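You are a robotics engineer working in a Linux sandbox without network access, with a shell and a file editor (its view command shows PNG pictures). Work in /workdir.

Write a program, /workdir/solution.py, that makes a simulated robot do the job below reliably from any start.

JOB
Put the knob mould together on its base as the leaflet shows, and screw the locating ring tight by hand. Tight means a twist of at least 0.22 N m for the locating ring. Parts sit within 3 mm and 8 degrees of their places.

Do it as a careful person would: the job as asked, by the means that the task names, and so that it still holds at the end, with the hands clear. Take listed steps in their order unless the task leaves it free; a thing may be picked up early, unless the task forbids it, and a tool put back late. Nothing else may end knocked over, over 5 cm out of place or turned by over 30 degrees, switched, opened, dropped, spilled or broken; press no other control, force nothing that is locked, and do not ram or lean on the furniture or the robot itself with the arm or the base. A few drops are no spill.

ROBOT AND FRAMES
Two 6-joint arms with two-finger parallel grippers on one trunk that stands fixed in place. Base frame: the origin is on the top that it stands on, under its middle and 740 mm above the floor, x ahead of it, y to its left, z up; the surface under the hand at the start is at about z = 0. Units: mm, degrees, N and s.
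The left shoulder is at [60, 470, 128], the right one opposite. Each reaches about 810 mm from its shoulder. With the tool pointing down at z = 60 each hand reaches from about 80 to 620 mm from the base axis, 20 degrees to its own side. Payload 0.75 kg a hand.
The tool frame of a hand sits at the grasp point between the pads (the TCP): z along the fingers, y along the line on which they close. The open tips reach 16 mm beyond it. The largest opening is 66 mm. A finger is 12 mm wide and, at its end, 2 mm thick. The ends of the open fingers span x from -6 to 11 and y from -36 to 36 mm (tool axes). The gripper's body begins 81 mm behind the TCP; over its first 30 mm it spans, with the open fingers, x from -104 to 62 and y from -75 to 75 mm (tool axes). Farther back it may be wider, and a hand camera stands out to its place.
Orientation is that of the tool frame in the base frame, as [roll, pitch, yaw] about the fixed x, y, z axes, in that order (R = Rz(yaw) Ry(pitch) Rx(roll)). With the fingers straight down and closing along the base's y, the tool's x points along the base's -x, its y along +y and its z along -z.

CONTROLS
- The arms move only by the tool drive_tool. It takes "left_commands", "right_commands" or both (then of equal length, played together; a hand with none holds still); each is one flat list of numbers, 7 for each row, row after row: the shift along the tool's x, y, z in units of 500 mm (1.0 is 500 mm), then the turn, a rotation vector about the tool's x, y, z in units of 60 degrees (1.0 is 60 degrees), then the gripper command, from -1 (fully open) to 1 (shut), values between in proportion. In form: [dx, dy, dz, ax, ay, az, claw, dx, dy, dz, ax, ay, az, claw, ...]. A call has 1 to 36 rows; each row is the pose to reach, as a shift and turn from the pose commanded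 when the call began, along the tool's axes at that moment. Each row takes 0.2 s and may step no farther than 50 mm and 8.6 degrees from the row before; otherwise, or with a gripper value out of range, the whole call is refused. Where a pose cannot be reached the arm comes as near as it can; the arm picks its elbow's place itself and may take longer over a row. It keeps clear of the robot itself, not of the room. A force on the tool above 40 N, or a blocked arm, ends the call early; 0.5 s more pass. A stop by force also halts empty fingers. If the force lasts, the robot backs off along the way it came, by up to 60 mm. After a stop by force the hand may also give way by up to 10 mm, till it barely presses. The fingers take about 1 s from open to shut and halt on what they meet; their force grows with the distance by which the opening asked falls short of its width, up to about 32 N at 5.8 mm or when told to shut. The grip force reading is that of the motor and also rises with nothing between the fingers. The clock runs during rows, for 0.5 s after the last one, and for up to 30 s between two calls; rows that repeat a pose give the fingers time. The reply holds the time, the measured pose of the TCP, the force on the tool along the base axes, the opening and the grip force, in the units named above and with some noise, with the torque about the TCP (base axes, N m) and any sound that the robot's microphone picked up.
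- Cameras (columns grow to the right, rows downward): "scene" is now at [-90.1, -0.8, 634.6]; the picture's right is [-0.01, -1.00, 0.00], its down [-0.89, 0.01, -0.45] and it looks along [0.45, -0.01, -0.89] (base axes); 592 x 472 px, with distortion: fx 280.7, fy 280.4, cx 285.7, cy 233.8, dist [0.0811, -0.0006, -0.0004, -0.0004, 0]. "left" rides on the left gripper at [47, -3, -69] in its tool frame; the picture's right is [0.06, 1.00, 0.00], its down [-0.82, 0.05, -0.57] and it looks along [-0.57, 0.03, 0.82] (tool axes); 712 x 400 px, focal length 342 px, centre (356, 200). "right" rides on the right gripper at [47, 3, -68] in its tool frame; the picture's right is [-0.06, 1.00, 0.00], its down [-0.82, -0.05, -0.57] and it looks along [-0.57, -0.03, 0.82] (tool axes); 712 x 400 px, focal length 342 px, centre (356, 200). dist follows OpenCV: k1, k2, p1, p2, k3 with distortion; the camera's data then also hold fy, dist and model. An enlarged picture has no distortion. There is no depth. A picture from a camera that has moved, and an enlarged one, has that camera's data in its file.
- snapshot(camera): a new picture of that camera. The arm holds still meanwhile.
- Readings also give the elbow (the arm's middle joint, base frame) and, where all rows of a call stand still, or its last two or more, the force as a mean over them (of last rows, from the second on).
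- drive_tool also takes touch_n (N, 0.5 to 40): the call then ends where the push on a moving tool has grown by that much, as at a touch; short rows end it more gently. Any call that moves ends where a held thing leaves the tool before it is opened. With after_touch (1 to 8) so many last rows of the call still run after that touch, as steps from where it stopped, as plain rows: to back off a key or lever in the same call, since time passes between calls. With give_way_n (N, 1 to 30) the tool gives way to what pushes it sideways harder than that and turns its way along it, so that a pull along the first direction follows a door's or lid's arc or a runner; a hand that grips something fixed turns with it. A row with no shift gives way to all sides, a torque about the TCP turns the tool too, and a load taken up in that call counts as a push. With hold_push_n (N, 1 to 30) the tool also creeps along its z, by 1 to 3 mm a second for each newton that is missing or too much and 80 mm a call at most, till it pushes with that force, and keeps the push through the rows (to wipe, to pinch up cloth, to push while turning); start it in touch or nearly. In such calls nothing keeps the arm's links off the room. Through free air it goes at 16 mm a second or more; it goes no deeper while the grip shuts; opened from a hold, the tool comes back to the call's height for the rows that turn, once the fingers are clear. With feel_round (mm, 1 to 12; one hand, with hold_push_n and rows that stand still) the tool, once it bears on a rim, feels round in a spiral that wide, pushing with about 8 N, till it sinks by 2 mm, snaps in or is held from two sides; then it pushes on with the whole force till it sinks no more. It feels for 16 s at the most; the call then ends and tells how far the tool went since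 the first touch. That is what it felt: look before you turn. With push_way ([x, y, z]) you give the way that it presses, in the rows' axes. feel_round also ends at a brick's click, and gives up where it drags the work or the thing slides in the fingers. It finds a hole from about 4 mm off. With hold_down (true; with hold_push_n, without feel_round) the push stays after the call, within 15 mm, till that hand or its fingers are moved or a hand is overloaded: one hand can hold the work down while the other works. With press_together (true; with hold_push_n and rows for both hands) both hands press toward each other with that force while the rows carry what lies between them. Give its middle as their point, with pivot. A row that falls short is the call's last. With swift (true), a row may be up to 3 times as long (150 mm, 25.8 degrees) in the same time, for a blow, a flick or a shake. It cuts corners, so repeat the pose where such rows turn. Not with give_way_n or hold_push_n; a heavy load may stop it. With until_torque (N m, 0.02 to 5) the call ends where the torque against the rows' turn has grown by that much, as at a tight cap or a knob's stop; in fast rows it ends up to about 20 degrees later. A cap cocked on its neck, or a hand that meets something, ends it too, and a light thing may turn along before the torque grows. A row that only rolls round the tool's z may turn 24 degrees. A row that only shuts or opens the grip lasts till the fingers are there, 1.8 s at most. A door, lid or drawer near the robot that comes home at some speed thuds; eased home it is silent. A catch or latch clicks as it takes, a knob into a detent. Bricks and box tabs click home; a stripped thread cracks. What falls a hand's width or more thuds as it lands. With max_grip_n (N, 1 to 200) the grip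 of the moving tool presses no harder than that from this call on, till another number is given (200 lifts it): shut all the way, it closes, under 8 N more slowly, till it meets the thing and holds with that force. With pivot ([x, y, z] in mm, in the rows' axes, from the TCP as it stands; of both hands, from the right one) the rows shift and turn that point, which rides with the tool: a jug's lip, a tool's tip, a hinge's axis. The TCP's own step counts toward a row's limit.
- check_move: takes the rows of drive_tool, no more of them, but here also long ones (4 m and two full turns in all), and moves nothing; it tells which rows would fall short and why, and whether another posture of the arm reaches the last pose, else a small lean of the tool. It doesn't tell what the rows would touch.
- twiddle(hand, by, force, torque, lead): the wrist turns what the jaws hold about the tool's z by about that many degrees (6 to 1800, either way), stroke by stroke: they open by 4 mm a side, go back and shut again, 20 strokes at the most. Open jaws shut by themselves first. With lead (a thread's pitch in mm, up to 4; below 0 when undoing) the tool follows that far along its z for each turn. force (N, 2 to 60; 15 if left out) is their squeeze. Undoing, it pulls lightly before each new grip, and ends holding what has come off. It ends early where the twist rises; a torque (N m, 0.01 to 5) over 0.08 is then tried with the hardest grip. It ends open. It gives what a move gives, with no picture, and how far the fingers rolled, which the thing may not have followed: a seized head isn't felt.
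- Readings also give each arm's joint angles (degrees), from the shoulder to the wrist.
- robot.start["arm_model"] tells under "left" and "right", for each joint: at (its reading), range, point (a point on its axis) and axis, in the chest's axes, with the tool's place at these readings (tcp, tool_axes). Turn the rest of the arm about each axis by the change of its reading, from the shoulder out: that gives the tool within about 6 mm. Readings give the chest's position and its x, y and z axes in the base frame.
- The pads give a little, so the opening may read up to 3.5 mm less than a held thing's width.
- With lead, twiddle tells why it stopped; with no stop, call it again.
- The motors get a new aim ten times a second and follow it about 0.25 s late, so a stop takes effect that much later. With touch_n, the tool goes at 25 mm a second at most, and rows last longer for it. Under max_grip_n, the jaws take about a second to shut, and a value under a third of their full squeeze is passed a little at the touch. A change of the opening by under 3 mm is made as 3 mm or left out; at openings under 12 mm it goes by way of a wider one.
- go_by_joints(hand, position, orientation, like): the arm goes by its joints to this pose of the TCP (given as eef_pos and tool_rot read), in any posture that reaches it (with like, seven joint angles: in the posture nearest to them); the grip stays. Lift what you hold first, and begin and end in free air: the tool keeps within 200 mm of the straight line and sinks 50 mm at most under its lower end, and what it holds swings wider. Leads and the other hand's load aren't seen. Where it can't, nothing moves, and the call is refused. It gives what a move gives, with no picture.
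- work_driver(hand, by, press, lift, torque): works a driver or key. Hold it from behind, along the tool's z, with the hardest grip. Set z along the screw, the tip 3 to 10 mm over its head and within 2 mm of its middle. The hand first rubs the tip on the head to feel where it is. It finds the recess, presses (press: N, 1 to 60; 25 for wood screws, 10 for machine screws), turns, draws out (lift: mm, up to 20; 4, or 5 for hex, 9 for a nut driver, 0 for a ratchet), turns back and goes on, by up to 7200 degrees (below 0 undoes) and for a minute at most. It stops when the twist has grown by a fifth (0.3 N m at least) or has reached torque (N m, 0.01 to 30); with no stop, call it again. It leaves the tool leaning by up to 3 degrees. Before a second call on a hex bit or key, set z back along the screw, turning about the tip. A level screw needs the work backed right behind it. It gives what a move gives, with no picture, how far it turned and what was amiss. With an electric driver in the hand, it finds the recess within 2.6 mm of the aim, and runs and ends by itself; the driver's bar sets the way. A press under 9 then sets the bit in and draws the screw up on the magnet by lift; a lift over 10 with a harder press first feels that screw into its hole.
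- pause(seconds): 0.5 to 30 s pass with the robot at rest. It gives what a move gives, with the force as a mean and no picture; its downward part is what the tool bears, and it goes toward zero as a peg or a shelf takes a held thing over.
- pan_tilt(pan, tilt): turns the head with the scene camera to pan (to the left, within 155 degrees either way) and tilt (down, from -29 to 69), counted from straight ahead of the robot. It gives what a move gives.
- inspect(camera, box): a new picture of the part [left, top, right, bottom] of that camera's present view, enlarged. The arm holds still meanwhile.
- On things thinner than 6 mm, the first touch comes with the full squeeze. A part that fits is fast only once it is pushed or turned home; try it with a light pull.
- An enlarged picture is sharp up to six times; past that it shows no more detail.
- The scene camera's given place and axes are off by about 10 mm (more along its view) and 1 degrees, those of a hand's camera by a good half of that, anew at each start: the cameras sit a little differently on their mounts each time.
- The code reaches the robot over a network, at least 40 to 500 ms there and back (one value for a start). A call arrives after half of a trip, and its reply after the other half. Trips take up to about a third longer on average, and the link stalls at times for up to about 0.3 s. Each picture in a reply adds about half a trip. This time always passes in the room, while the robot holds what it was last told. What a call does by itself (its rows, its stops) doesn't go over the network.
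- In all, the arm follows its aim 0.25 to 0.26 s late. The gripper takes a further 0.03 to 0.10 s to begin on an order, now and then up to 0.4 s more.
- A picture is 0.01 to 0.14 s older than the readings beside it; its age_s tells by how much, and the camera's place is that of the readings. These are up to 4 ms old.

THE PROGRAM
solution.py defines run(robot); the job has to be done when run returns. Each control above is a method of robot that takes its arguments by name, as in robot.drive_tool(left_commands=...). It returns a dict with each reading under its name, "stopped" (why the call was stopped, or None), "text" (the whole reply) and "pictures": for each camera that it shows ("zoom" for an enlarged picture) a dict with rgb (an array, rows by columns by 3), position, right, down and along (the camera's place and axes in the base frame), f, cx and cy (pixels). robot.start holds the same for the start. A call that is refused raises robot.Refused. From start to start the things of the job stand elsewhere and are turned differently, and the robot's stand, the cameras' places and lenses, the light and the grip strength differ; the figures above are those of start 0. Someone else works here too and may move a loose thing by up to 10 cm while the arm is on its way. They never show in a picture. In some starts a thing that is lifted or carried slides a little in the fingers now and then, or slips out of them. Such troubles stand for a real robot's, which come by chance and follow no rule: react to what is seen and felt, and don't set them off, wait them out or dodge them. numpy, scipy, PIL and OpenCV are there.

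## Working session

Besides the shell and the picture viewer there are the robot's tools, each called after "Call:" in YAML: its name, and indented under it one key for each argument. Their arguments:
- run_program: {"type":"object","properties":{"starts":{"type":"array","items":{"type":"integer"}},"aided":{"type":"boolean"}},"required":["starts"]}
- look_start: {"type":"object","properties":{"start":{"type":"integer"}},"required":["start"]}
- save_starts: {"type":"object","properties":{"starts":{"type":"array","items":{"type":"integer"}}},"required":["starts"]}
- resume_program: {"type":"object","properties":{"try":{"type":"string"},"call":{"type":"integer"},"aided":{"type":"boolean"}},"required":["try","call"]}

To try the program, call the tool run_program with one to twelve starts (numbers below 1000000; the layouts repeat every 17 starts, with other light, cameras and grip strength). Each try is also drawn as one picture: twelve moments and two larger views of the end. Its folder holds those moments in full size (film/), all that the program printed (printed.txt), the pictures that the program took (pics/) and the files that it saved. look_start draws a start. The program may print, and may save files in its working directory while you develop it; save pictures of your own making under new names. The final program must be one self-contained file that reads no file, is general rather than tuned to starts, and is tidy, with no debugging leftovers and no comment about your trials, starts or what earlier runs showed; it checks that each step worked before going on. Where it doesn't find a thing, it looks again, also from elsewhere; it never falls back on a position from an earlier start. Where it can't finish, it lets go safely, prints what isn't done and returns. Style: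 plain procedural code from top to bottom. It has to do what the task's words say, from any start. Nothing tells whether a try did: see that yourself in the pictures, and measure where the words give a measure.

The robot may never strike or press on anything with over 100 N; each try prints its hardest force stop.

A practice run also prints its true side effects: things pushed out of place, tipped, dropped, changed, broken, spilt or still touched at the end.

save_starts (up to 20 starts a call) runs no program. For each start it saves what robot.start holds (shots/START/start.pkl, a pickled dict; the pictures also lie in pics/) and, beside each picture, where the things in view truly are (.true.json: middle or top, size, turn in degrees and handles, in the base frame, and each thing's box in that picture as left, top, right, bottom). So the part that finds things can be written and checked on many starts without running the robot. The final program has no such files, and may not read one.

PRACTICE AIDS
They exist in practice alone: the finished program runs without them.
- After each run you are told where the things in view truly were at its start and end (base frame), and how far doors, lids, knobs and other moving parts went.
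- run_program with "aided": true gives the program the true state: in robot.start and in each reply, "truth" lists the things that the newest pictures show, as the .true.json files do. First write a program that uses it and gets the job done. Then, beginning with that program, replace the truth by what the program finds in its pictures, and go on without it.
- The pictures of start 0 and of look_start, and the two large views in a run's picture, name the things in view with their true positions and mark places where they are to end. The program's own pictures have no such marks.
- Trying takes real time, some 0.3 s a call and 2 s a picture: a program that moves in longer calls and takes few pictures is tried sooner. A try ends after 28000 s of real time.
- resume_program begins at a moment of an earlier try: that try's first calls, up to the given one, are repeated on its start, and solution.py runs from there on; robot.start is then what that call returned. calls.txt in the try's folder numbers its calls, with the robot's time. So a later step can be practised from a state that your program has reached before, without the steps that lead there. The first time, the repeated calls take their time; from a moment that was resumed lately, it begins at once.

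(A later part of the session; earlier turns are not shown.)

```bash
cd /workdir && cat src/h_find.py src/h_lost.py
```

```text
# ---------------------------------------------------------------- the first look round

# Camera x, y (toward the arm's own side), azimuth and pitch.
SCAN = [(250, 300, 0, -15), (250, 200, 0, 3), (250, 200, 0, 20), (280, 140, 0, -10), (160, 150, 0, -15),
        (160, 260, -90, -10), (110, 250, -90, -15), (330, 300, -90, -10), (330, 280, 70, 0), (280, 480, 0, -15)]


def wake(robot):
    start = robot.start
    arms = {name: new_arm(start, name) for name in ('left', 'right')}
    world = {'robot': robot, 'arms': arms, 'sights': [], 'things': [], 'tall': robot_solids(arms),
             'unknown': [box(150, 600, -650, 650, 0, 72)]}
    take_readings(world, start)
    for name, arm in sorted(arms.items(), key=lambda item: -item[1]['side'] * true_tool(item[1])[1, 3]):
        arm['home'] = inverse(arm, shift(230, 360 * arm['side'], 310) @ tool_axes(-30 * DEG * arm['side'], 0))
        go_home(world, arm)
    return world


def scan(world, arm):
    """Pictures of the arm's side of the table, taken from other places each time."""
    views, (ahead, aside, swing) = [], ((0, 0, 0), (35, 45, 20), (-25, 60, -25))[arm['scans'] % 3]
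    arm['scans'] += 1
    set_jaws(world, arm, WIDE_OPEN)
    for x, y, azimuth, pitch in SCAN:
        axes = tool_axes((azimuth + swing) * arm['side'] * DEG, pitch * DEG)
        q = inverse(arm, shift(x + ahead, (y + aside) * arm['side'], 380) @ axes @ shift(-47, 0, 69))
        if joint_room(q) > 0:
            glide(world, arm, [q])
            views.append(snap(world, arm))
    glide(world, arm, [arm['home']])
    return views


def tall_things(world, views):
    """The leaflets, which slope back from a long straight foot, and the big things of the neighbours."""
    shown, bare, colour = table_map(views, 2.0)
    taken = (shown > 0) & (bare <= 0.25 * shown)
    signal = np.where(shown > 0, taken * 2.0 - 1, 0.3)
    pattern = [((0, 70, -210, 210), 0.5), ((-14, 0, -210, 210), -0.3), ((0, 40, 210, 240), -0.1), ((0, 40, -240, -210), -0.1)]
    solids = []
    for score, place in matches(signal, pattern, np.arange(-24, 25, 2) * DEG, 3, 380):
        if score > 0.55 and place[0, 3] > 300:
            solids += placed(place, [LEAFLET])
    cells = np.dstack([*(np.indices(GRID) * CELL + CORNER[:, None, None])])
    aside = (abs(cells[..., 1] - world['base']['pose'][1, 3]) > 570) & (cells[..., 0] > 185)
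    for patch in patches(cv2.morphologyEx(np.uint8(taken & aside), cv2.MORPH_OPEN, np.ones((15, 15))), colour):
        (x0, y0), (x1, y1) = patch['cells'].min(0), patch['cells'].max(0)
        if patch['area'] > 3000 and clearance([post(*patch['middle'], 2, 0, 5)], solids + world['tall']) > 0:
            solids.append(box(x0, x1, y0, y1, 0, 270))
    return solids


def calibration_views(world, arm):
    """Look at the base in postures like those of the work, or from farther off if it is out of reach."""
    target = carry(world['base']['pose'], (0, 0, 20))
    for swing, pitch, distance, row in ((0, 10, 300, 200), (55, 5, 260, 130), (0, 35, 270, 170), (-55, 20, 260, 130),
                                        (90, -5, 240, 90), (25, -10, 230, 200), (-25, 45, 300, 120), (-90, 0, 240, 90)):
        azimuth = radial(arm, target) + swing * DEG * arm['side']
        options = [viewpoint(arm, target, azimuth, pitch * DEG, distance, row)] + [
            viewpoint(arm, target, (azimuth + radial(arm, target)) / 2, (pitch / 2 + lean) * DEG, distance + 2 * lean, row + 60)
            for lean in (25, 40)]
        if any(go_look(world, arm, q) for q in options):
            view = snap(world, arm)
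            sight_base(world, view)
            yield view
    park(world, arm)


def look_round(world):
    views = []
    for _ in range(3):
        for arm in world['arms'].values():
            views += scan(world, arm)
        sighted = [fit_mount(arm, [view for view in views if view['arm'] is arm]) for arm in world['arms'].values()]
        if all(sighted) and find_base(world, [place_view(view) for view in views]):
            break
    else:
        raise Trouble('the base is not to be seen')
    world['base'].update(kind='base', model=BASE, state='fitted')
    world['things'].append(world['base'])
    for view in views:
        sight_base(world, view)
    leaflets = tall_things(world, [place_view(view) for view in views])
    world['tall'] += leaflets
    for view in views:
        view['blockers'] += leaflets
    for arm in world['arms'].values():
        views += calibration_views(world, arm)
    return [place_view(view) for view in views]


def likeness(view, part):
    """How much each pixel has the colour of a part."""
    return np.exp(-(((colours(view) - np.float32(part['colour'])) / np.float32(part['spread'])) ** 2).sum(2))


def likeness_map(views, part):
    total, shown = np.zeros(GRID), np.zeros(GRID)
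    for view in views:
        flat, seen = from_above(view, likeness(view, part), part['top'][2])
        total, shown = total + flat * seen, shown + seen
    return total / np.maximum(shown, 1)


def candidates(world, views, kind):
    """Where the views show something with the colour and the size of a part, the likeliest first."""
    part = PARTS[kind]
    x, y = np.array(part['top'][:2]) / 2
    pattern = [((-x, x, -y, y), 1.0), ((x + 4, x + 14, -y, y), -0.3), ((-x - 14, -x - 4, -y, y), -0.3),
               ((-x, x, y + 4, y + 14), -0.3), ((-x, x, -y - 14, -y - 4), -0.3)]
    yaws = np.arange(0, 180, 4) * DEG if y > x else [0.0]
    return [(score, place) for score, place in matches(likeness_map(views, part), pattern, yaws, 8, x + y / 2 + 8)
            if score > 0.12 and abs(place[1, 3] - world['base']['pose'][1, 3]) < 600
            and clearance(placed(place, [box(-x / 2, x / 2, -y / 2, y / 2, 2, 10)]), obstacles(world)) > 0]


def fit_alone(view, thing, frame, spread):
    """Fit a thing to one view; spread is how far it may have shifted and turned in that frame."""
    def layout(x):
        return [view['camera']], [frame @ from_vector(x * spread) @ invert(frame) @ thing['pose']]
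    x = search([view], [thing['model']], layout, np.zeros(6), range(6))
    fit = refine([view], [thing['model']], layout, x, (6, 4, 2.5, 1.5))
    fit['pose'] = layout(fit['x'])[1][0]
    return fit


def borne_out(fit, thing):
    """Whether a picture shows enough of the edges of a part. Coils and reflections break up its outline."""
    least = 0.4 if thing['fallen'] else 0.5 if thing['kind'] == 'spring' else 0.6
    return fit['support'][0] > least and fit['borne'][:, 0].sum() > 30


def share(fit):
    return fit['borne'].sum() / max(fit['sought'].sum(), 100)


def aligned(view, fixed, thing):
    """A view with its camera corrected on things that are fixed, which that thing may partly hide."""
    rest = dict(view, camera=view['arm']['sway'] @ view['camera'],
                blockers=view['blockers'] + placed(thing['pose'], thing['model']['solids']))
    models, places = [other['model'] for other in fixed], [other['pose'] for other in fixed]
    fit = fit_camera(rest, models, places, 2.5, 0.6 * DEG)
    if share(fit) < 0.55:
        wider = fit_camera(rest, models, places, 7, 1.2 * DEG)
        fit = wider if share(wider) > share(fit) + 0.1 else fit
    return dict(view, camera=fit['camera'])


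def fit_held(views, fixed, thing, frame, spread):
    """Measure how a held thing lies over fixed ones, from the holding hand's view and the watching hand's.
    Returns its pose, or None if the views do not bear it out."""
    models, places = [other['model'] for other in [thing] + fixed], [other['pose'] for other in fixed]
    sways = [views[0]['arm']['sway'], aligned(views[1], fixed, thing)['camera'] @ invert(views[1]['camera'])]

    def layout(x):
        moved = [swayed(sway, frame[:3, 3], x[6 * k + 6:6 * k + 12], 1.5, 0.4 * DEG) for k, sway in enumerate(sways)]
        place = moved[0] @ frame @ from_vector(x[:6] * spread) @ invert(frame) @ thing['pose']
        return [sway @ view['camera'] for sway, view in zip(moved, views)], [place] + places

    x = np.r_[fit_alone(views[0], thing, frame, spread)['x'], np.zeros(12)]
    fit = refine(views, models, layout, search(views, models, layout, x, [0, 2, 4, 6, 7, 8, 9, 10, 11]), (6, 4, 2.5, 1.5))
    cameras, poses = layout(fit['x'])
    show(views, cameras, models, poses, thing['kind'], fit)  #dev
    if not borne_out(fit, thing) or fit['borne'][1].sum() < 0.5 * max(fit['sought'][1].sum(), 100):
        return None
    for view, camera in zip(views, cameras):
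        view['arm']['sway'] = camera @ invert(view['camera'])
    return poses[0]


def middle(thing):
    return carry(thing['pose'], (0, 0, PARTS[thing['kind']]['top'][2] * 0.6))


def extent(thing):
    return max(PARTS[thing['kind']]['top']) + 10


def locate(world, view, thing, doubt):
    """Refine the pose of a loose thing from one view. Returns whether the view shows it."""
    view = dict(view, blockers=view['blockers'] + thing_solids(world, [thing]))
    tilt = (2 if thing['fallen'] else 0.5) * DEG
    spread = np.array([doubt, doubt, 1.5, tilt, tilt, doubt / 80 * (thing['kind'] not in ROUND or thing['fallen'])])
    fit = fit_alone(view, thing, shift(*middle(thing)), spread)
    show([view], [view['camera']], [thing['model']], [fit['pose']], thing['kind'], fit)  #dev
    if borne_out(fit, thing):
        thing['pose'] = fit['pose']
    return borne_out(fit, thing)


def look_at(world, point, span, distance=250, swings=(0, 35, -35, 70, -70)):
    """Views of a point, from one side after another; enlarged if a span is given."""
    for arm in sorted(world['arms'].values(), key=lambda arm: norm(point - arm['shoulder'])):
        for swing in swings:
            for pitch in (15, -5, 35, -22):
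                q = viewpoint(arm, point, radial(arm, point) + swing * DEG, pitch * DEG, distance, 110)
                eye = (forward(arm, q) @ arm['mount'])[:3, 3]
                if joint_room(q) > 0 and not hidden(world['tall'] + arm['foot'], eye, point[None]).any():
                    park(world, other_arm(world, arm))
                    if go_look(world, arm, q):
                        if span is None:
                            set_jaws(world, arm, WIDE_OPEN)
                        yield snap(world, arm, point, span)
                        break


def examine(world, thing, doubt=7.0, looks=2):
    """Look closely at where a loose thing is thought to be. Returns whether it is there."""
    views = look_at(world, middle(thing), extent(thing) + 5 * doubt, 200 + extent(thing) / 2)
    return any(locate(world, view, thing, doubt) for view in itertools.islice(views, looks))


def new_thing(kind, place):
    """A part that has fallen over is taken by its thickest piece, and with less room for the fingers."""
    model, fallen = PARTS[kind]['model'], not upright(place)
    girth = 2 * model['radius'] if fallen else PARTS[kind]['hold'][0]
    return {'kind': kind, 'model': model, 'pose': place, 'home': place, 'state': 'loose', 'tried': [],
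            'fallen': fallen, 'girth': girth, 'opening': min(66, girth + (12 if fallen else 20))}


def of_kind(world, kind, state=None):
    return [thing for thing in world['things'] if thing['kind'] == kind and state in (None, thing['state'])]


def find_parts(world, views, kind):
    for _, place in candidates(world, views, kind)[:4]:
        thing = new_thing(kind, place)
        if len(of_kind(world, kind)) < PARTS[kind]['count'] and examine(world, thing) \
                and all(norm(middle(thing) - middle(other)) > 12 for other in of_kind(world, kind)):
            world['things'].append(thing)


def find_rods(world, rack):
    """See which holes of the rack hold pins and which pillars."""
    for hole in RACK_HOLES[:2] + RACK_HOLES[:1:-1]:
        place = rack['pose'] @ hole
        rods = [new_thing(kind, place) for kind in ('guide pillar', 'ejector pin') if len(of_kind(world, kind)) < PARTS[kind]['count']]
        if rods and all(norm((thing['pose'] - place)[:3, 3]) > 20 for thing in world['things'] if thing['kind'] in RODS):
            for view in itertools.islice(look_at(world, carry(place, (0, 0, 42)), 75, 200), 2):
                found = next((thing for doubt in (2, 6) for thing in rods if locate(world, view, thing, doubt)), None)
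                if found:
                    world['things'].append(found)
                    break


def survey(world):
    views = look_round(world)
    for kind in PARTS:
        if 'colour' in PARTS[kind]:
            find_parts(world, views, kind)
    for rack in of_kind(world, 'rack'):
        find_rods(world, rack)
    world['unknown'] = []


# ---------------------------------------------------------------- finding what has been moved or has fallen

def lowest(model, place):
    return carry(place, model['edges'][:, :3])[:, 2].min()


def resting(kind, point, yaw, slant):
    """The pose of a part whose axis slants so far, with its middle over a point of what it rests on."""
    model = PARTS[kind]['model']
    place = turn(2, yaw) @ turn(1, slant) @ shift(z=-model['edges'][:, 2].max() / 2)
    return shift(*point) @ shift(z=-lowest(model, place)) @ place


def ways_to_rest(kind):
    """Slants and yaws, in degrees."""
    if kind not in ROUND:
        return [(slant, yaw) for slant, span in ((0, 180), (LEANING[0], 360)) for yaw in range(0, span, 5)]
    spans = {0: 1, 180: 1, 90: 180 if kind in REVERSIBLE else 360}
    return [(slant, yaw) for slant in FALLEN[kind][0] for yaw in range(0, spans.get(slant, 360), 10 if kind in RODS else 20)]


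def floor_heights(world, points):
    """The height of the known things at these places on the table."""
    floor = np.zeros(GRID, np.float32)
    for _, corners in sorted(thing_solids(world), key=lambda solid: solid[1, :, 2].max()):
        cells = np.int32((corners[:, 1::-1] - CORNER[::-1]) / CELL + 0.5)
        cv2.fillConvexPoly(floor, cv2.convexHull(cells), float(corners[:, 2].max()))
    return floor[tuple(np.clip((points - CORNER) / CELL + 0.5, 0, np.array(GRID) - 1).astype(int).T)]


def strange_edges(world, view, kind, point):
    """The edge field of a view, less the edges of known things and of other colours; and where it is in sight."""
    scale = view['f'] / max(carry(invert(view['camera']), point)[2], 150)
    field, solids = edge_field(view, 1.4 * scale), thing_solids(world)
    field /= np.maximum(np.linalg.norm(field, axis=2, keepdims=True), 0.5 / max(1.0, scale))
    if kind in RODS:  # bare steel gleams in a thin strip
        like = np.float32(cv2.morphologyEx(colours(view)[..., 2], cv2.MORPH_TOPHAT, np.ones((int(9 * scale) + 2,) * 2)) > 0.25)
    else:
        like = likeness(view, PARTS[kind])
    field *= np.minimum(1, 4 * cv2.GaussianBlur(like, (0, 0), 3 * scale))[..., None]
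    for thing in world['things']:
        points, _ = visible(view, view['camera'], thing['model'], thing['pose'], solids)
        for pixel in project(view, carry(invert(view['camera']) @ thing['pose'], points)):
            cv2.circle(field, np.int32(pixel + 0.5), round(2.5 * scale + 2), (0, 0), -1)
    shown = cv2.erode(table_in_sight(view), np.ones((int(20 * scale) + 1,) * 2))
    return np.dstack([field, np.ones(shown.shape, np.float32)]) * shown[..., None]


def outline_met(view, field, model, place, offsets):
    """For each offset of a model: how much of its outline lies on edges, and how much is in sight."""
    eye, relative = view['camera'][:3, 3], invert(view['camera']) @ place
    edges = outline(model, carry(invert(place), eye))
    edges = edges[~hidden(placed(place, model['solids']), eye, carry(place, edges[:, :3]))]
    edges = edges[::len(edges) // 40 + 1]
    near = carry(relative, edges[:, :3])
    dx, dy = (project(view, near + edges[:, 3:6] @ relative[:3, :3].T) - project(view, near)).T
    length = np.hypot(dx, dy) + 1e-6
    weights = np.c_[(dy * dy - dx * dx) / length, -2 * dx * dy / length, length] / length.sum()
    pixels = project(view, near + (offsets @ view['camera'][:3, :3])[:, None])
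    met = (cv2.remap(field, np.float32(pixels), None, cv2.INTER_LINEAR) * np.float32(weights)).sum(1)
    return met[:, 0] + met[:, 1], met[:, 2]


def likely_rests(world, views, kind, point, reach, step):
    """Slide the outline of a part, in each way that it can rest, over the views round a point.
    Returns the merit, the slant and the best pose of each way, the likeliest first."""
    steps = np.arange(-reach, reach + 1, step)
    offsets = np.reshape(np.meshgrid(steps, steps), (2, -1)).T
    offsets = np.c_[offsets, floor_heights(world, offsets + point[:2])]
    fields, found = [strange_edges(world, view, kind, point) for view in views], []
    for slant, yaw in ways_to_rest(kind):
        place = resting(kind, point * (1, 1, 0), yaw * DEG, slant * DEG)
        met, shown = np.reshape([outline_met(view, field, PARTS[kind]['model'], place, offsets)
                                 for view, field in zip(views, fields)], (len(views), 2, len(steps), -1)).swapaxes(0, 1)
        merit = cv2.blur(sum(cv2.dilate(one, np.ones((3, 3))) for one in met) / np.maximum(shown.sum(0), 1.5), (3, 3))
        found.append((float(merit.max()), slant, shift(*offsets[merit.argmax()]) @ place))
    return sorted(found, key=lambda one: -one[0])


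def fit_rest(views, thing):
    """Fit a part to views whose cameras may be a little off against each other."""
    place = thing['pose']
    turns = (4, 4, 3) if thing['kind'] not in ROUND else (0.5, 0.5, 0.5) if abs(place[2, 2]) > 0.99 else (0.5, 4, 7)
    frame, spread = shift(*middle(thing)) @ turn(2, heading(place[:, 2])), np.r_[2.5, 2.5, 1.5, np.array(turns) * DEG]

    def layout(x):
        sways = np.r_[0, 0, 0, 2 * x[6:]].reshape(-1, 3)
        return ([shift(*sway) @ view['camera'] for sway, view in zip(sways, views)],
                [frame @ from_vector(x[:6] * spread) @ invert(frame) @ place])
    x = np.r_[fit_alone(views[0], thing, frame, spread)['x'], np.zeros(3 * len(views) - 3)]
    x = search(views, [thing['model']], layout, x, range(6, len(x)), 1000)
    fit = refine(views, [thing['model']], layout, x, (6, 4, 2.5, 1.5))
    fit['thing'] = new_thing(thing['kind'], layout(fit['x'])[1][0])
    fit['cameras'] = layout(fit['x'])[0]  #dev
    return fit


def out_in_the_open(world, point):
    """Whether a loose part can be at that point: ahead of the robot, and not well inside it or a leaflet."""
    feet = [foot for arm in world['arms'].values() for foot in arm['foot']]
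    return point[0] > -20 and clearance([post(*point[:2], 1, point[2], point[2] + 1)], world['tall'] + feet) > -10


def fallen_part(world, views, kind, point):
    """The part that two close views show near a point, whichever way up it is, or None."""
    rests = [rest for rest in likely_rests(world, views, kind, point, 40, 2) if rest[0] > (0.35 if kind in RODS else 0.2)]
    places = [place for slant in {rest[1] for rest in rests} for place in [rest[2] for rest in rests if rest[1] == slant][:7]
              if slant not in LEANING or clearance(placed(place, PARTS[kind]['model']['solids']), thing_solids(world)) < 5]
    places += [rack['pose'] @ hole for rack in of_kind(world, 'rack') * (kind in RODS) for hole in RACK_HOLES
               if norm((rack['pose'] @ hole)[:2, 3] - point[:2]) < 40]
    views = [dict(view, blockers=view['blockers'] + thing_solids(world)) for view in views]
    fits = [fit for fit in (fit_rest(views, new_thing(kind, place)) for place in places)
            if all(norm(middle(fit['thing']) - middle(other)) > 8 for other in world['things'] if other['kind'] in ROUND)
            and out_in_the_open(world, middle(fit['thing']))]
    fit = max(fits, key=lambda fit: fit['support'][0] - 0.004 * fit['x'] @ fit['x'], default=None)
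    if fit: show(views, fit['cameras'], [fit['thing']['model']], [fit['thing']['pose']], kind, fit); print('  FALLEN', kind, round(rests[0][0], 2) if rests else 0, fit['support'].round(2), middle(fit['thing']).round(), round(slant_of(fit['thing']['pose']) / DEG), round(heading(fit['thing']['pose'][:, 2]) / DEG))  #dev
    if not fit or not borne_out(fit, fit['thing']) or fit['support'][0] < (0.5 if kind in REVERSIBLE else 0.56):
        return None
    thing = fit['thing']
    thing['pose'][2, 3] += max(0, -2 - lowest(thing['model'], thing['pose']))
    return thing


def identify(world, kind, point):
    """Look for a part near a point from two sides. Returns whether it was found."""
    size = max(PARTS[kind]['top'])
    point = np.r_[point[:2], floor_heights(world, point[None, :2]) + 10]
    views = list(itertools.islice(look_at(world, point, size + 80, 210 + size / 2, (0, 60, -60, 30, -30)), 2))
    dump(views, {'pose': shift(*point), 'kind': kind, 'things': world['things']})  #dev
    thing = len(views) == 2 and fallen_part(world, views, kind, point)
    world['things'] += [thing] if thing else []
    return bool(thing)


def likely_places(world, views, kind):
    """Where wide views show something like a part, the likeliest first."""
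    sights, found, places = [from_above(view, view['rgb'][..., 0], 0)[1] for view in views], [], []
    for i, j in itertools.product(range(45, 330, 90), range(70, 650, 90)):
        covers = [sight[i - 45:i + 45, j - 45:j + 45].mean() for sight in sights]
        near = [views[k] for k in np.argsort(covers)[-3:] if covers[k] > 0.1]
        if near:
            found += likely_rests(world, near, kind, np.r_[np.array([i, j]) * CELL + CORNER, 0], 90, 3)
    for merit, _, place in sorted(found, key=lambda one: -one[0]):
        point = middle(new_thing(kind, place))
        if merit > 0.12 and out_in_the_open(world, point) and all(norm((point - other)[:2]) > 40 for other in places):
            places.append(point)
    return places


def forget(world, things):
    world['things'] = [other for other in world['things'] if not any(other is thing for thing in things)]


def find_again(world, thing):
    """Look where a part was last, and then round that place. Rods go along with their rack."""
    kind = thing['kind']
    forget(world, [thing])
    if kind in RODS and not all(examine(world, rack, 2.0) for rack in of_kind(world, 'rack')):
        find_missing(world, kind)
    elif not identify(world, kind, middle(thing)):
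        views = list(itertools.islice(look_at(world, middle(thing) * (1, 1, 0), None, 380, (0, 60, -60, 30, -30)), 3))
        dump(views, {'pose': thing['pose'], 'kind': kind, 'things': world['things']})  #dev
        if not any(identify(world, kind, point) for point in likely_places(world, views, kind)[:3]):
            find_missing(world, kind)


def find_missing(world, kind):
    """Look over the whole table again."""
    views = []
    for arm in world['arms'].values():
        park_both(world)
        views += scan(world, arm)
    dump(views, {'pose': np.eye(4), 'kind': kind, 'things': world['things']})  #dev
    if kind in RODS:
        forget(world, of_kind(world, 'rack') + [rod for rods in RODS for rod in of_kind(world, rods, 'loose') if not rod['fallen']])
        find_parts(world, views, 'rack')
        for rack in of_kind(world, 'rack'):
            find_rods(world, rack)
    for point in likely_places(world, views, kind)[:5]:
        if len(of_kind(world, kind)) < PARTS[kind]['count']:
            identify(world, kind, point)
    if not of_kind(world, kind, 'loose'):
        raise Trouble(f'no {kind} is to be seen')


def fitted(world):
    return [thing for thing in world['things'] if thing['state'] == 'fitted']


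def find_mould(world):
    """See where the base stands now, with all that is fitted on it."""
    base, parts = world['base']['pose'], fitted(world)
    models = [part['model'] for part in parts]
    for view in itertools.islice(look_at(world, carry(base, (0, 0, 20)), None, 340), 4):
        shown, bare, _ = table_map([view], 14.0)
        pattern = [((-45, 45, -100, 100), 1.0), ((-57, 57, -112, 112), -0.7)]
        found = matches((shown > 0) & (bare == 0), pattern, heading(base[:, 0]) + np.arange(-40, 41, 4) * DEG, 4, 40)
        fits = []
        for guess in [base] + [place for _, place in found if norm((place - base)[:2, 3]) < 130]:
            fit, places = {'camera': view['camera']}, [guess @ invert(base) @ part['pose'] for part in parts]
            for reach, angle in ((9, 3 * DEG), (4, 2 * DEG)):
                fit = fit_camera(dict(view, camera=fit['camera']), models, places, reach, angle)
            fits.append((share(fit), view['camera'] @ invert(fit['camera']) @ guess))
        support, seen = max(fits, key=lambda fit: fit[0])
        print('  MOULD', (to_vector(invert(base) @ seen) / np.repeat([1, DEG], 3)).round(1), [round(fit[0], 2) for fit in fits])  #dev
        if support > 0.52:
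            if abs(carry(seen, (0, 100, 0)) - carry(base, (0, 100, 0))).max() + norm((seen - base)[:2, 3]) > 6:
                for part in parts:
                    part['pose'] = shift(*seen[:2, 3]) @ turn(2, heading(seen[:, 0])) @ invert(base) @ part['pose']
            return
```

```bash
cd /workdir && cat src/i_grip.py
```

```text
# ---------------------------------------------------------------- choosing a grip

def grip_pose(kind, pitch, spin):
    """The tool in a part's frame: the part's axis runs between the pads, the fingertips stay at their height."""
    cross = 2.5 + 4 * math.sin(pitch)
    height = PARTS[kind]['hold'][1] + max((10 - cross) * math.sin(pitch), (-4 - cross) * math.sin(pitch))
    return turn(2, spin) @ shift(z=height) @ tool_axes(0, pitch) @ shift(-cross, 0, -16)


def fallen_grip(kind, place, pitch, roll):
    """The same for a part that has fallen over, with the fingertips just over what it rests on; for a pin, on it."""
    model = PARTS[kind]['model']
    tool = place @ shift(z=FALLEN[kind][2]) @ tool_axes(0, pitch) @ turn(2, roll) @ shift(-3.5, 0, -8)
    tips = carry(tool, [(x, y * (model['radius'] + 4), 16) for x in (-0.4, 9.4) for y in (-1, 1)])[:, 2].min()
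    way = UP - tool[:3, 1] * tool[2, 1]
    return invert(place) @ shift(*way / way[2] * max(0, lowest(model, place) + 1.5 * (model['radius'] > 4) - tips)) @ tool


def spins(kind):
    return np.arange(0, 360, 15) * DEG if kind in ROUND else np.array([90, -90]) * DEG


def turnings(kind, place):
    """The poses in which an upright part looks just the same."""
    return [place @ turn(2, spin - spins(kind)[0]) for spin in spins(kind)]


def drawn_back(tool, gap):
    way = UP - tool[:3, 2]
    return shift(*way / norm(way) * gap) @ tool


def strain(q):
    """How awkward a posture is."""
    if joint_room(q) < 2 * DEG:
        return math.inf
    q = q / DEG
    return (q[3] / 60) ** 2 + (q[5] / 200) ** 2 + (max(0, 55 - q[2]) / 20) ** 2 + max(0, 1 - joint_room(q * DEG) / 0.2) ** 2


def leeway(arm, tool, width, around):
    """The room round a hand that comes to this pose or leaves it. The fingers need less of it."""
    gaps = []
    for stop in (tool, drawn_back(tool, 20), drawn_back(tool, 45), shift(z=45) @ tool):
        q = inverse(arm, stop)
        solids = arm_solids(arm, q, width)
        gaps += [room(arm, solids[2:4] + solids[2:], around), clearance(solids[:2], around) + 8, joint_room(q) * 1000]
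    return min(gaps)


def easiest(world, arm, thing, tools):
    """The cost and the number of the best of these tool poses on a part."""
    around, best = surroundings(world, arm, [thing]), (math.inf, 0)
    for cost, k in sorted((strain(inverse(arm, tool)), k) for k, tool in enumerate(tools)):
        if cost < best[0]:
            gap = leeway(arm, tools[k], thing['opening'], around)
            best = min(best, (cost + np.interp(gap, (2, 9, 22), (6, 0.5, 0)) if gap > 2 else math.inf, k))
    return best


def grip_choices(kind, start, end):
    """Sets of grips that serve alike, each with its cost and the part's pose that it refers to. To right a part,
    the hand leans one way to take it and the other way to put it down."""
    if upright(start):
        return [(((pitch - 18) / 25) ** 2, start, [grip_pose(kind, pitch * DEG, spin) for spin in spins(kind)])
                for pitch in (20, 10, 0, 30, 40, 50, -10, -20, -30)]
    flipped = start @ shift(z=PARTS[kind]['model']['length']) @ turn(0, math.pi)
    choices = []
    for place in [start, flipped][:1 + (kind in REVERSIBLE)]:
        first, last = slant_of(place), slant_of(end)
        for yaw in np.arange(0, 360, 30) * DEG if first > 170 * DEG else [heading(place[:, 2])]:
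            level = shift(*place[:3, 3]) @ turn(2, yaw) @ turn(1, first)
            for pitch, roll in itertools.product((first + last) / 2 + np.arange(-15, 22, 6) * DEG, (0, math.pi)):
                if max(abs(pitch - first), abs(pitch - last)) < 70 * DEG:
                    choices.append(((pitch - first) ** 2 + (pitch - last) ** 2, level, [fallen_grip(kind, level, pitch, roll)]))
    return choices


def carry_plans(world, thing, start, ends, choices=None):
    """Ways to take a part from a pose to any one of some others."""
    plans, choices = [], choices or grip_choices(thing['kind'], start, ends[0])
    for arm, (cost, place, grips) in itertools.product(world['arms'].values(), choices):
        first, k = easiest(world, arm, thing, [place @ grip for grip in grips])
        last, j = easiest(world, arm, thing, [end @ grips[k] for end in ends]) if first < math.inf else (0, 0)
        if first + last < math.inf:
            again = sum(name == arm['name'] and norm(way - (place @ grips[k])[:3, 2]) < 0.15 for name, way in thing['tried'])
            plans.append({'cost': cost + first + 1.5 * last + again, 'arm': arm, 'thing': thing, 'start': place,
                          'grip': grips[k], 'end': ends[j]})
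    return plans


def within_reach(world, arm, tool, margin):
    """Whether the robot lets the arm come to a pose, even if that turns out to be so much nearer to its foot."""
    inward = radial(arm, tool[:3, 3]) + math.pi
    tool = shift(margin * math.cos(inward), margin * math.sin(inward)) @ tool
    stops = [inverse(arm, stop) for stop in (drawn_back(tool, 45), tool)]
    return allowed(world, arm, [raised(arm, stops[0], 200)] + stops)


def best_plan(world, plans, tries=12, margin=12):
    """The cheapest plan for which the robot lets the arm go to both ends, or None."""
    for plan in sorted(plans, key=lambda plan: plan['cost'])[:tries]:
        if all(within_reach(world, plan['arm'], plan[stop] @ plan['grip'], margin) for stop in ('start', 'end')):
            return plan
    return None


def seat_plans(world, thing, start, seat):
    """A fallen part that can be stood up on the table is stood up first."""
    if not upright(start) and FALLEN[thing['kind']][1][0] < 45:
        return []
    return carry_plans(world, thing, start, turnings(thing['kind'], seat))


def least_cost(plans):
    return min((plan['cost'] for plan in plans), default=math.inf)


def free_spots(world, thing, count):
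    """Bare places on the table, some way apart, near the part and the base."""
    base, here, around = world['base']['pose'], middle(thing), obstacles(world, thing)
    spots = []
    for spot in sorted((shift(x, y) for x in range(110, 440, 20) for y in range(-400, 401, 20)),
                       key=lambda spot: norm(spot[:3, 3] - here) + 1.5 * norm(spot[:3, 3] - base[:3, 3])):
        if len(spots) < count and all(norm(spot - other) > 70 for other in spots) \
                and clearance([post(*spot[:2, 3], extent(thing) / 2 + 30, 0, 30)], around) > 0:
            spots.append(spot)
    return spots


def relay_stops(world, thing, seat):
    """Sets of poses on the table in which a part could be put down, each with the cost of the way on from there."""
    kind = thing['kind']
    for spot in free_spots(world, thing, 5 if thing['fallen'] else 12):
        if not thing['fallen']:
            yield least_cost(seat_plans(world, thing, spot, seat)), turnings(kind, spot)
            continue
        standing, lying = ([resting(kind, spot[:3, 3], yaw * DEG, FALLEN[kind][1][k] * DEG) for yaw in range(0, 360, 20)] for k in (0, -1))
        if upright(standing[0]):
            onward = least_cost(seat_plans(world, thing, spot, seat))
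            yield onward, standing
            yield from ((onward + 0.5 + least_cost(carry_plans(world, thing, place, standing)), [place]) for place in lying)
        else:
            yield from ((least_cost(seat_plans(world, thing, place, seat)), [place]) for place in lying)


def relay_plans(world, thing, seat):
    """Ways to put a part down where it can be taken better; their cost includes the way on from there."""
    stops = sorted(relay_stops(world, thing, seat), key=lambda stop: stop[0])[:24]
    return [dict(plan, cost=plan['cost'] + onward + 0.5) for onward, ends in stops if onward < (16 if thing['fallen'] else 8)
            for plan in carry_plans(world, thing, thing['pose'], ends)]


def drag_choices(kind, start):
    """Grips that serve to drag a part: a plate near one end; a lying part with the hand leaning round it."""
    if kind not in ROUND:
        return [(abs(pitch - 10) / 60 + abs(along) + abs(lean) / 20, start,
                 [shift(0, along * PARTS[kind]['top'][1], abs(lean) / 3) @ turn(1, lean * DEG) @ grip_pose(kind, pitch * DEG, spin)])
                for along in (0.25, -0.25, 0.37, -0.37) for lean in (0, 7, -7) for pitch in range(-35, 50, 15) for spin in spins(kind)]
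    slant = slant_of(start)
    if not 45 * DEG < slant < 170 * DEG:
        return grip_choices(kind, start, start)
    level = shift(*start[:3, 3]) @ turn(2, heading(start[:, 2])) @ turn(1, slant)
    return [(abs(pitch) / 30 + abs(lean) / 10, level,
             [turn(2, lean * DEG) @ fallen_grip(kind, level @ turn(2, lean * DEG), slant + pitch * DEG, roll)])
            for pitch in range(-45, 46, 15) for lean in (0, 14, -14, 22, -22, 30, -30) for roll in (0, math.pi)]


def drag_moves(world, thing, seat):
    """Shifts over the table that bring a part to where there is room for the hand, the best first."""
    kind, start, around = thing['kind'], thing['pose'], obstacles(world, thing)
    ways = []
    for distance, angle in itertools.product((30,) * (kind in ROUND) + (50, 80, 110, 150), np.arange(0, 360, 30) * DEG):
        way = [shift(gone * math.cos(angle), gone * math.sin(angle)) for gone in range(0, distance + 1, 10)]
        gaps = [clearance(placed(move @ start, thing['model']['solids']), around) for move in way]
        end = (way[-1] @ start)[:3, 3]
        reach = min(norm(end - arm['shoulder']) for arm in world['arms'].values())
        if min(gaps[1:]) > min(gaps[0] - 1, 8) and end[0] > 60:
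            ways.append((distance + (kind in ROUND) * (2 * max(0, reach - 550) - 5 * min(gaps[-1], 45)), way))
    for _, way in sorted(ways, key=lambda one: one[0]):
        if kind in ROUND or best_plan(world, [plan for plan in seat_plans(world, thing, way[-3] @ start, seat) if plan['cost'] < 3], 2):
            yield way[-1]


def drag_plan(world, thing, seat):
    choices = drag_choices(thing['kind'], thing['pose'])
    for move in itertools.islice(drag_moves(world, thing, seat), 8 if thing['kind'] in ROUND else 2):
        plans = [plan for choice in choices for plan in carry_plans(world, thing, thing['pose'], [move @ choice[1]], [choice])]
        plan = best_plan(world, plans, len(plans)) or best_plan(world, plans, len(plans), 1)
        if plan:
            return plan
    return None
```

```bash
cd /workdir && sed -n 1,300p src/j_work.py
```

```text
# ---------------------------------------------------------------- picking up and putting down

FINGERTIP = np.array([2.5, 0, 12])

# How far a part may have shifted and turned between the pads: as a rule, and after a slide.
IN_HAND = np.array([(1.5, 0.5, 1.5, DEG, 2.5 * DEG, DEG), (5, 0.5, 5, DEG, 10 * DEG, DEG)])


def close_look(world, arm, thing, doubts):
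    if not any(locate(world, snap(world, arm, middle(thing), extent(thing) + 6 * doubt), thing, doubt) for doubt in doubts):
        thing['state'] = 'lost'
        raise Trouble(f"the {thing['kind']} is not where it was")


def feel_down(world, arm, depth):
    """Lower the hand by so much, or until its fingertips touch."""
    start = true_tool(arm)
    for gone in range(3, depth + 1, 3):
        slide(world, arm, shift(z=-gone) @ start, learn=False)
        print('  feel', gone, (true_tool(arm) - start)[:3, 3].round(1), round(arm['force']))  #dev
        if true_tool(arm)[2, 3] > start[2, 3] - gone + 2.5:
            return


def reach_for(world, arm, thing, grip):
    """Bring the open fingers round a part."""
    park(world, other_arm(world, arm))
    set_jaws(world, arm, thing['opening'])
    travel(world, arm, inverse(arm, drawn_back(thing['pose'] @ grip, 45)))
    close_look(world, arm, thing, (4, 9))
    for gap in (32, 8):
        slide(world, arm, shift(z=6 * thing['fallen']) @ drawn_back(thing['pose'] @ grip, gap))
    close_look(world, arm, thing, (1.5, 3))
    if settle(world, arm, shift(z=6 * thing['fallen']) @ thing['pose'] @ grip, FINGERTIP, 0.8) > 3:
        raise Trouble(f"the fingers do not get round the {thing['kind']}")
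    if thing['fallen']:
        feel_down(world, arm, 6 + 6 * (thing['kind'] in RODS))


def take_hold(world, plan):
    arm, thing = plan['arm'], plan['thing']
    print('PLAN', thing['kind'], arm['name'], round(plan['cost'], 1), plan['start'][:3, 3].round(), plan['end'][:3, 3].round(), (inverse(arm, plan['start'] @ plan['grip']) / DEG).round(), (inverse(arm, plan['end'] @ plan['grip']) / DEG).round())  #dev
    thing['pose'] = plan['start']
    thing['tried'].append((arm['name'], (plan['start'] @ plan['grip'])[:3, 2]))
    reach_for(world, arm, thing, plan['grip'])
    arm['grip'] = invert(true_tool(arm)) @ thing['pose']
    arm['grip'][1, 3] = 0
    set_jaws(world, arm, 0)
    arm['held'], arm['own lead'], thing['state'] = thing, arm['lead'].copy(), 'held'
    check_grip(arm)


def lift(world, arm, height):
    slide(world, arm, shift(z=height) @ true_tool(arm), 4.0)


def tool_for(arm, place):
    return invert(arm['sway']) @ place @ invert(arm['grip'])


def height_over(arm, end):
    return held_pose(arm)[2, 3] - end[2, 3]


def lower(world, arm, end):
    """Lower the held part until something bears it. Returns its height over the end pose."""
    aim = height_over(arm, end)
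    while -2.5 < height_over(arm, end) < aim + 5:
        aim -= 4
        slide(world, arm, tool_for(arm, shift(z=aim) @ end), 8.0, learn=False)
    print('  lower', round(aim), (to_vector(invert(end) @ held_pose(arm)) / np.repeat([1, DEG], 3)).round(1), round(arm['force']))  #dev
    return height_over(arm, end)


def bear_down(world, arm, end, pushes):
    """Push a part straight down with one force after another, each for as long as the part gives to it."""
    for push in pushes:
        height = math.inf
        while -1.5 - push / 10 < height_over(arm, end) < height - 0.8:
            height = height_over(arm, end)
            q = inverse(arm, tool_for(arm, shift(z=height) @ end))
            steer(world, arm, [pressing(arm, q, arm['grip'][:3, 3], -push * UP)], learn=False)
            print('  lower', round(push), (to_vector(invert(end) @ held_pose(arm)) / np.repeat([1, DEG], 3)).round(1), round(arm['force']))  #dev
        if arm['force'] > 34:
            break
    return height_over(arm, end)


def let_go(world, arm):
    thing = arm['held']
    relax(world, arm)
    release(arm, 'loose')
    set_jaws(world, arm, thing['opening'])
    slide(world, arm, drawn_back(true_tool(arm), 45), 8.0)


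def overlap(arm):
    """How far the held part reaches up past the fingertips."""
    corners = np.array(placed(held_pose(arm), arm['held']['model']['solids']))[:, 1, :, 2]
    return corners.max() - carry(arm['sway'] @ true_tool(arm), (4.5, 0, 16))[2]


def see_grip(world, arm):
    """See with the hand's own camera whether the part has slid between the pads, and take note of it."""
    thing, tool, view = arm['held'], true_tool(arm), snap(world, arm)
    view['blockers'] += thing_solids(world)
    guesses = [(0, IN_HAND[0])] + [(sunk, IN_HAND[1]) for sunk in np.arange(0, max(overlap(arm), 1), 9)]
    fits = [fit_alone(view, dict(thing, pose=shift(z=-sunk) @ tool @ arm['grip']), tool @ shift(*FINGERTIP), spread)
            for sunk, spread in guesses]
    fit = max(fits, key=lambda fit: fit['support'][0] + 0.1 * (fit is fits[0]))
    show([view], [view['camera']], [thing['model']], [fit['pose']], thing['kind'], fit)  #dev
    print('  grip', [round(float(f['support'][0]), 2) for f in fits], (to_vector(invert(tool @ arm['grip']) @ fit['pose']) / np.repeat([1, DEG], 3)).round(1))  #dev
    if borne_out(fit, thing):
        arm['grip'] = invert(tool) @ fit['pose']


def pick_up(world, plan):
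    """Take a part and lift it clear. One that has nearly slid out of the fingers goes straight back."""
    arm, thing = plan['arm'], plan['thing']
    take_hold(world, plan)
    thing['home'], before = thing['pose'], overlap(arm)
    lift(world, arm, 45)
    see_grip(world, arm)
    sunk = before - overlap(arm)
    if sunk > max(0.7 * before, 6):
        lower(world, arm, thing['home'])
        let_go(world, arm)
        raise Trouble(f"the {thing['kind']} has slid in the fingers")
    if sunk > 4:
        lift(world, arm, sunk)


def set_down(world, arm, end):
    """Put the held part on the table or into the rack."""
    thing = arm['held']
    rim = 20 * (thing['kind'] in RODS and upright(end))
    travel(world, arm, inverse(arm, tool_for(arm, shift(z=rim + 30) @ end)))
    see_grip(world, arm)
    settle(world, arm, tool_for(arm, shift(z=rim + 6) @ end), arm['grip'][:3, 3], 0.5 if rim else 2.0)
    if lower(world, arm, end) > 4:
        bear_down(world, arm, end, (3, 6))
    let_go(world, arm)
    thing['pose'] = shift(*(thing['pose'] - end)[:2, 3]) @ end
    if thing['fallen']:  # it may tip or roll
        thing['state'] = 'lost'


def put_back(world, arm):
    """Put the held part where it was taken from, or else on a bare place."""
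    thing = arm['held']
    kind, home = thing['kind'], thing['home']
    spots = [home] * upright(home) + free_spots(world, thing, 4) * (kind not in RODS)
    for ends in [[home]] + [turnings(kind, spot) for spot in spots]:
        cost, k = easiest(world, arm, thing, [tool_for(arm, end) for end in ends])
        if cost < 8 and within_reach(world, arm, tool_for(arm, ends[k]), 2):
            set_down(world, arm, ends[k])
            return
    raise Trouble(f'there is no place to put the {kind} down')


def move_aside(world, plan):
    pick_up(world, plan)
    set_down(world, plan['arm'], plan['end'])


def drag(world, plan):
    arm = plan['arm']
    take_hold(world, plan)
    slide(world, arm, shift(*(plan['end'] - plan['start'])[:2, 3], 2) @ true_tool(arm), 4.0)
    let_go(world, arm)
    plan['thing'].update(pose=plan['end'], state='lost' if plan['thing']['fallen'] else 'loose')


# ---------------------------------------------------------------- seating a part

def watch(world, arm, seat, height, tried):
    """Bring the other hand's camera to where it sees the held part over its seat, by choice from a side not yet tried."""
    watcher, thing = other_arm(world, arm), arm['held']
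    x, y = np.array(PARTS[thing['kind']]['top'][:2]) / 2 + 1
    target = carry(seat, (0, 0, height))
    points = carry(seat, [(x * math.cos(a), y * math.sin(a), height + z) for a in np.arange(8) * math.pi / 4 for z in (-2, 5)])
    stops = [inverse(arm, tool_for(arm, seat @ shift(z=z))) for z in (height, 0, height + 30)]
    working = [solid for q in stops for solid in moving_solids(arm, q)]
    screens = moving_solids(arm, stops[0]) + thing_solids(world) + world['tall']
    options = []
    for swing, pitch, distance in itertools.product(range(-80, 81, 20), (10, 25, 40), (190, 240, 300)):
        q = viewpoint(watcher, target, radial(watcher, target) + swing * DEG, pitch * DEG, distance + y / 2, 110)
        if joint_room(q) > 0:
            eyes = [(forward(a, at) @ a['mount'])[:3, 3] - target for a, at in ((watcher, q), (arm, stops[0]))]
            across = norm(np.cross(*eyes)) / norm(eyes[0]) / norm(eyes[1])
            options.append((4 * hidden(screens, target + eyes[0], points).mean() - 2 * across + distance / 200
                            + (swing / 100) ** 2 + ((pitch - 28) / 30) ** 2 + tried.count(swing), swing, q))
    for _, swing, q in sorted(options, key=lambda option: option[0]):
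        if clearance(arm_solids(watcher, q, 66), working) > 25 and go_look(world, watcher, q):
            tried.append(swing)
            return
    raise Trouble(f"the other hand finds no place to watch the {thing['kind']} from")


def measure_held(world, arm):
    """Measure the held part against the fitted ones with both cameras. Returns whether they show it."""
    thing, tool = arm['held'], true_tool(arm)
    thing['pose'] = tool @ arm['grip']
    views = [snap(world, arm), snap(world, other_arm(world, arm), carry(thing['pose'], (0, 0, 3)), max(110, extent(thing) * 0.9))]
    for spread in IN_HAND:
        place = fit_held(views, fitted(world), thing, tool @ shift(*FINGERTIP), spread)
        if place is not None:
            arm['grip'] = invert(arm['sway'] @ tool) @ place
            return True
    return False


def line_up(world, arm, place):
    """Bring the held part to a pose, by what both cameras see. Returns whether it is there."""
    lever = max(PARTS[arm['held']['kind']]['top'][1] / 2 - 15, 0) * (arm['held']['kind'] not in ROUND)
    for attempt in range(7):
        if not measure_held(world, arm):
            return False
        miss = to_vector(invert(place) @ held_pose(arm))
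        print('  miss', (miss / np.repeat([1, DEG], 3)).round(2), 'in hand', arm['grip'][:3, 3].round(1), (arm['grip'][:2, 2] / DEG).round(1))  #dev
        limit = 0.6 + 0.25 * max(0, attempt - 2)
        if max(norm(miss[:2]), abs(miss[2]) / 3.5, norm(miss[3:5]) / DEG / 2.2, abs(miss[5]) * lever * 1.2) < limit:
            return True
        if norm(miss[3:5]) > 6 * DEG:  # righting it would swing the hand toward the other one
            return False
        settle(world, arm, tool_for(arm, place), arm['grip'][:3, 3])
    return False


def duck_in(world, arm, level):
    """Bring a plate between the two blocks one end first. That end bears on its block while the other follows."""
    side = np.sign((invert(level) @ true_tool(other_arm(world, arm)))[1, 3])
    tools = [tool_for(arm, level @ shift(0, side * y, z) @ turn(0, side * tilt * DEG))
             for y, z, tilt in ((2, 7, 6), (2, 1, 6), (-2, 1, 6), (-2, -6, 0), (0, -7, 0))]
    for tool in tools[:2]:
        settle(world, arm, tool, arm['grip'][:3, 3], 0.8)
    for tool in tools[2:]:
        slide(world, arm, tool, 2.0, learn=False)
        print('  duck', (to_vector(invert(level) @ held_pose(arm)) / np.repeat([1, DEG], 3)).round(1), round(arm['force']))  #dev
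    return line_up(world, arm, level @ shift(z=-7))


def caught(arm, step):
    """Whether the held part is so far into its seat that it stays there when it is let go."""
    return norm((held_pose(arm) - step['seat'])[:2, 3]) < 10 and height_over(arm, step['seat']) < step['caught']


def insert(world, arm, end, step):
    """Put the held part into its seat as far as it goes lightly, and let go of it."""
    entry, tried = step['seat'][2, 3] + step['entry'] - end[2, 3], []
    for _ in range(4):
        travel(world, arm, inverse(arm, tool_for(arm, end @ shift(z=entry + 22))))
        watch(world, arm, end, entry + 3, tried)
        settle(world, arm, tool_for(arm, end @ shift(z=entry + 12)), arm['grip'][:3, 3], 2.0)
        if line_up(world, arm, end @ shift(z=entry + 4)) \
                and (step['kind'] != 'ejector plate' or duck_in(world, arm, end @ shift(z=entry))):
            if lower(world, arm, end) > step['rest'] + 2.5:
                bear_down(world, arm, end, (3, 6, 10))
            if caught(arm, step):
                let_go(world, arm)
                return
        lift(world, arm, max(10, entry + 30 - height_over(arm, end)))
        park(world, other_arm(world, arm))
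        see_grip(world, arm)
    raise Trouble(f"the {step['kind']} does not go in")


def height_in_seat(world, thing, step, watcher=None):
    """How high a part sits over its seat, or None if it is not there."""
    seat, kind = step['seat'], thing['kind']
    point, span = carry(seat, (0, 0, PARTS[kind]['top'][2] * 0.7)), max(110, extent(thing))
    views = itertools.chain([snap(world, watcher, point, span)] if watcher else [], look_at(world, point, span))
    spread = np.array([0.7, 0.7, 2, 1.5 * DEG, 1.5 * DEG, DEG * (kind not in ROUND)])
    for view in itertools.islice(views, 3):
        view = aligned(view, fitted(world), thing)
        view['blockers'] = view['blockers'] + [solid for other in fitted(world) for solid in placed(other['pose'], other['model']['solids'])]
        fits = [fit_alone(view, dict(thing, pose=seat @ shift(z=z)), seat @ shift(z=z), spread) for z in range(0, step['entry'] + 3, 5)]
        fit = max(fits, key=lambda fit: fit['support'][0])
        show([view], [view['camera']], [thing['model']], [fit['pose']], kind, fit)  #dev
        miss = to_vector(invert(seat) @ fit['pose'])
        print('  SEAT', kind, (miss / np.repeat([1, DEG], 3)).round(2), [round(float(f['support'][0]), 2) for f in fits], fit['borne'].sum())  #dev
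        if borne_out(fit, thing) and norm(miss[:2]) < 2.5 and miss[2] > -4:
            thing['pose'] = fit['pose']
            return miss[2]
    return None


def press_home(world, thing, step):
    """Press a tight part into its seat with the shut fingers, from straight above."""
    kind, seat = thing['kind'], step['seat']
    start = seat @ shift(z=(invert(seat) @ thing['pose'])[2, 3])
    grips = [turn(2, spin) @ shift(z=thing['model']['length']) @ tool_axes(0, 0) @ shift(-4.5, 0, -16) for spin in spins(kind)]
    park_both(world)
    plan = best_plan(world, carry_plans(world, thing, start, [seat], [(0, start, grips)]))
    if not plan:
        raise Trouble(f'the {kind} is stuck out of reach')
    arm = plan['arm']
    print('PRESS', arm['name'], round(plan['cost'], 1), (inverse(arm, start @ plan['grip']) / DEG).round())  #dev
```

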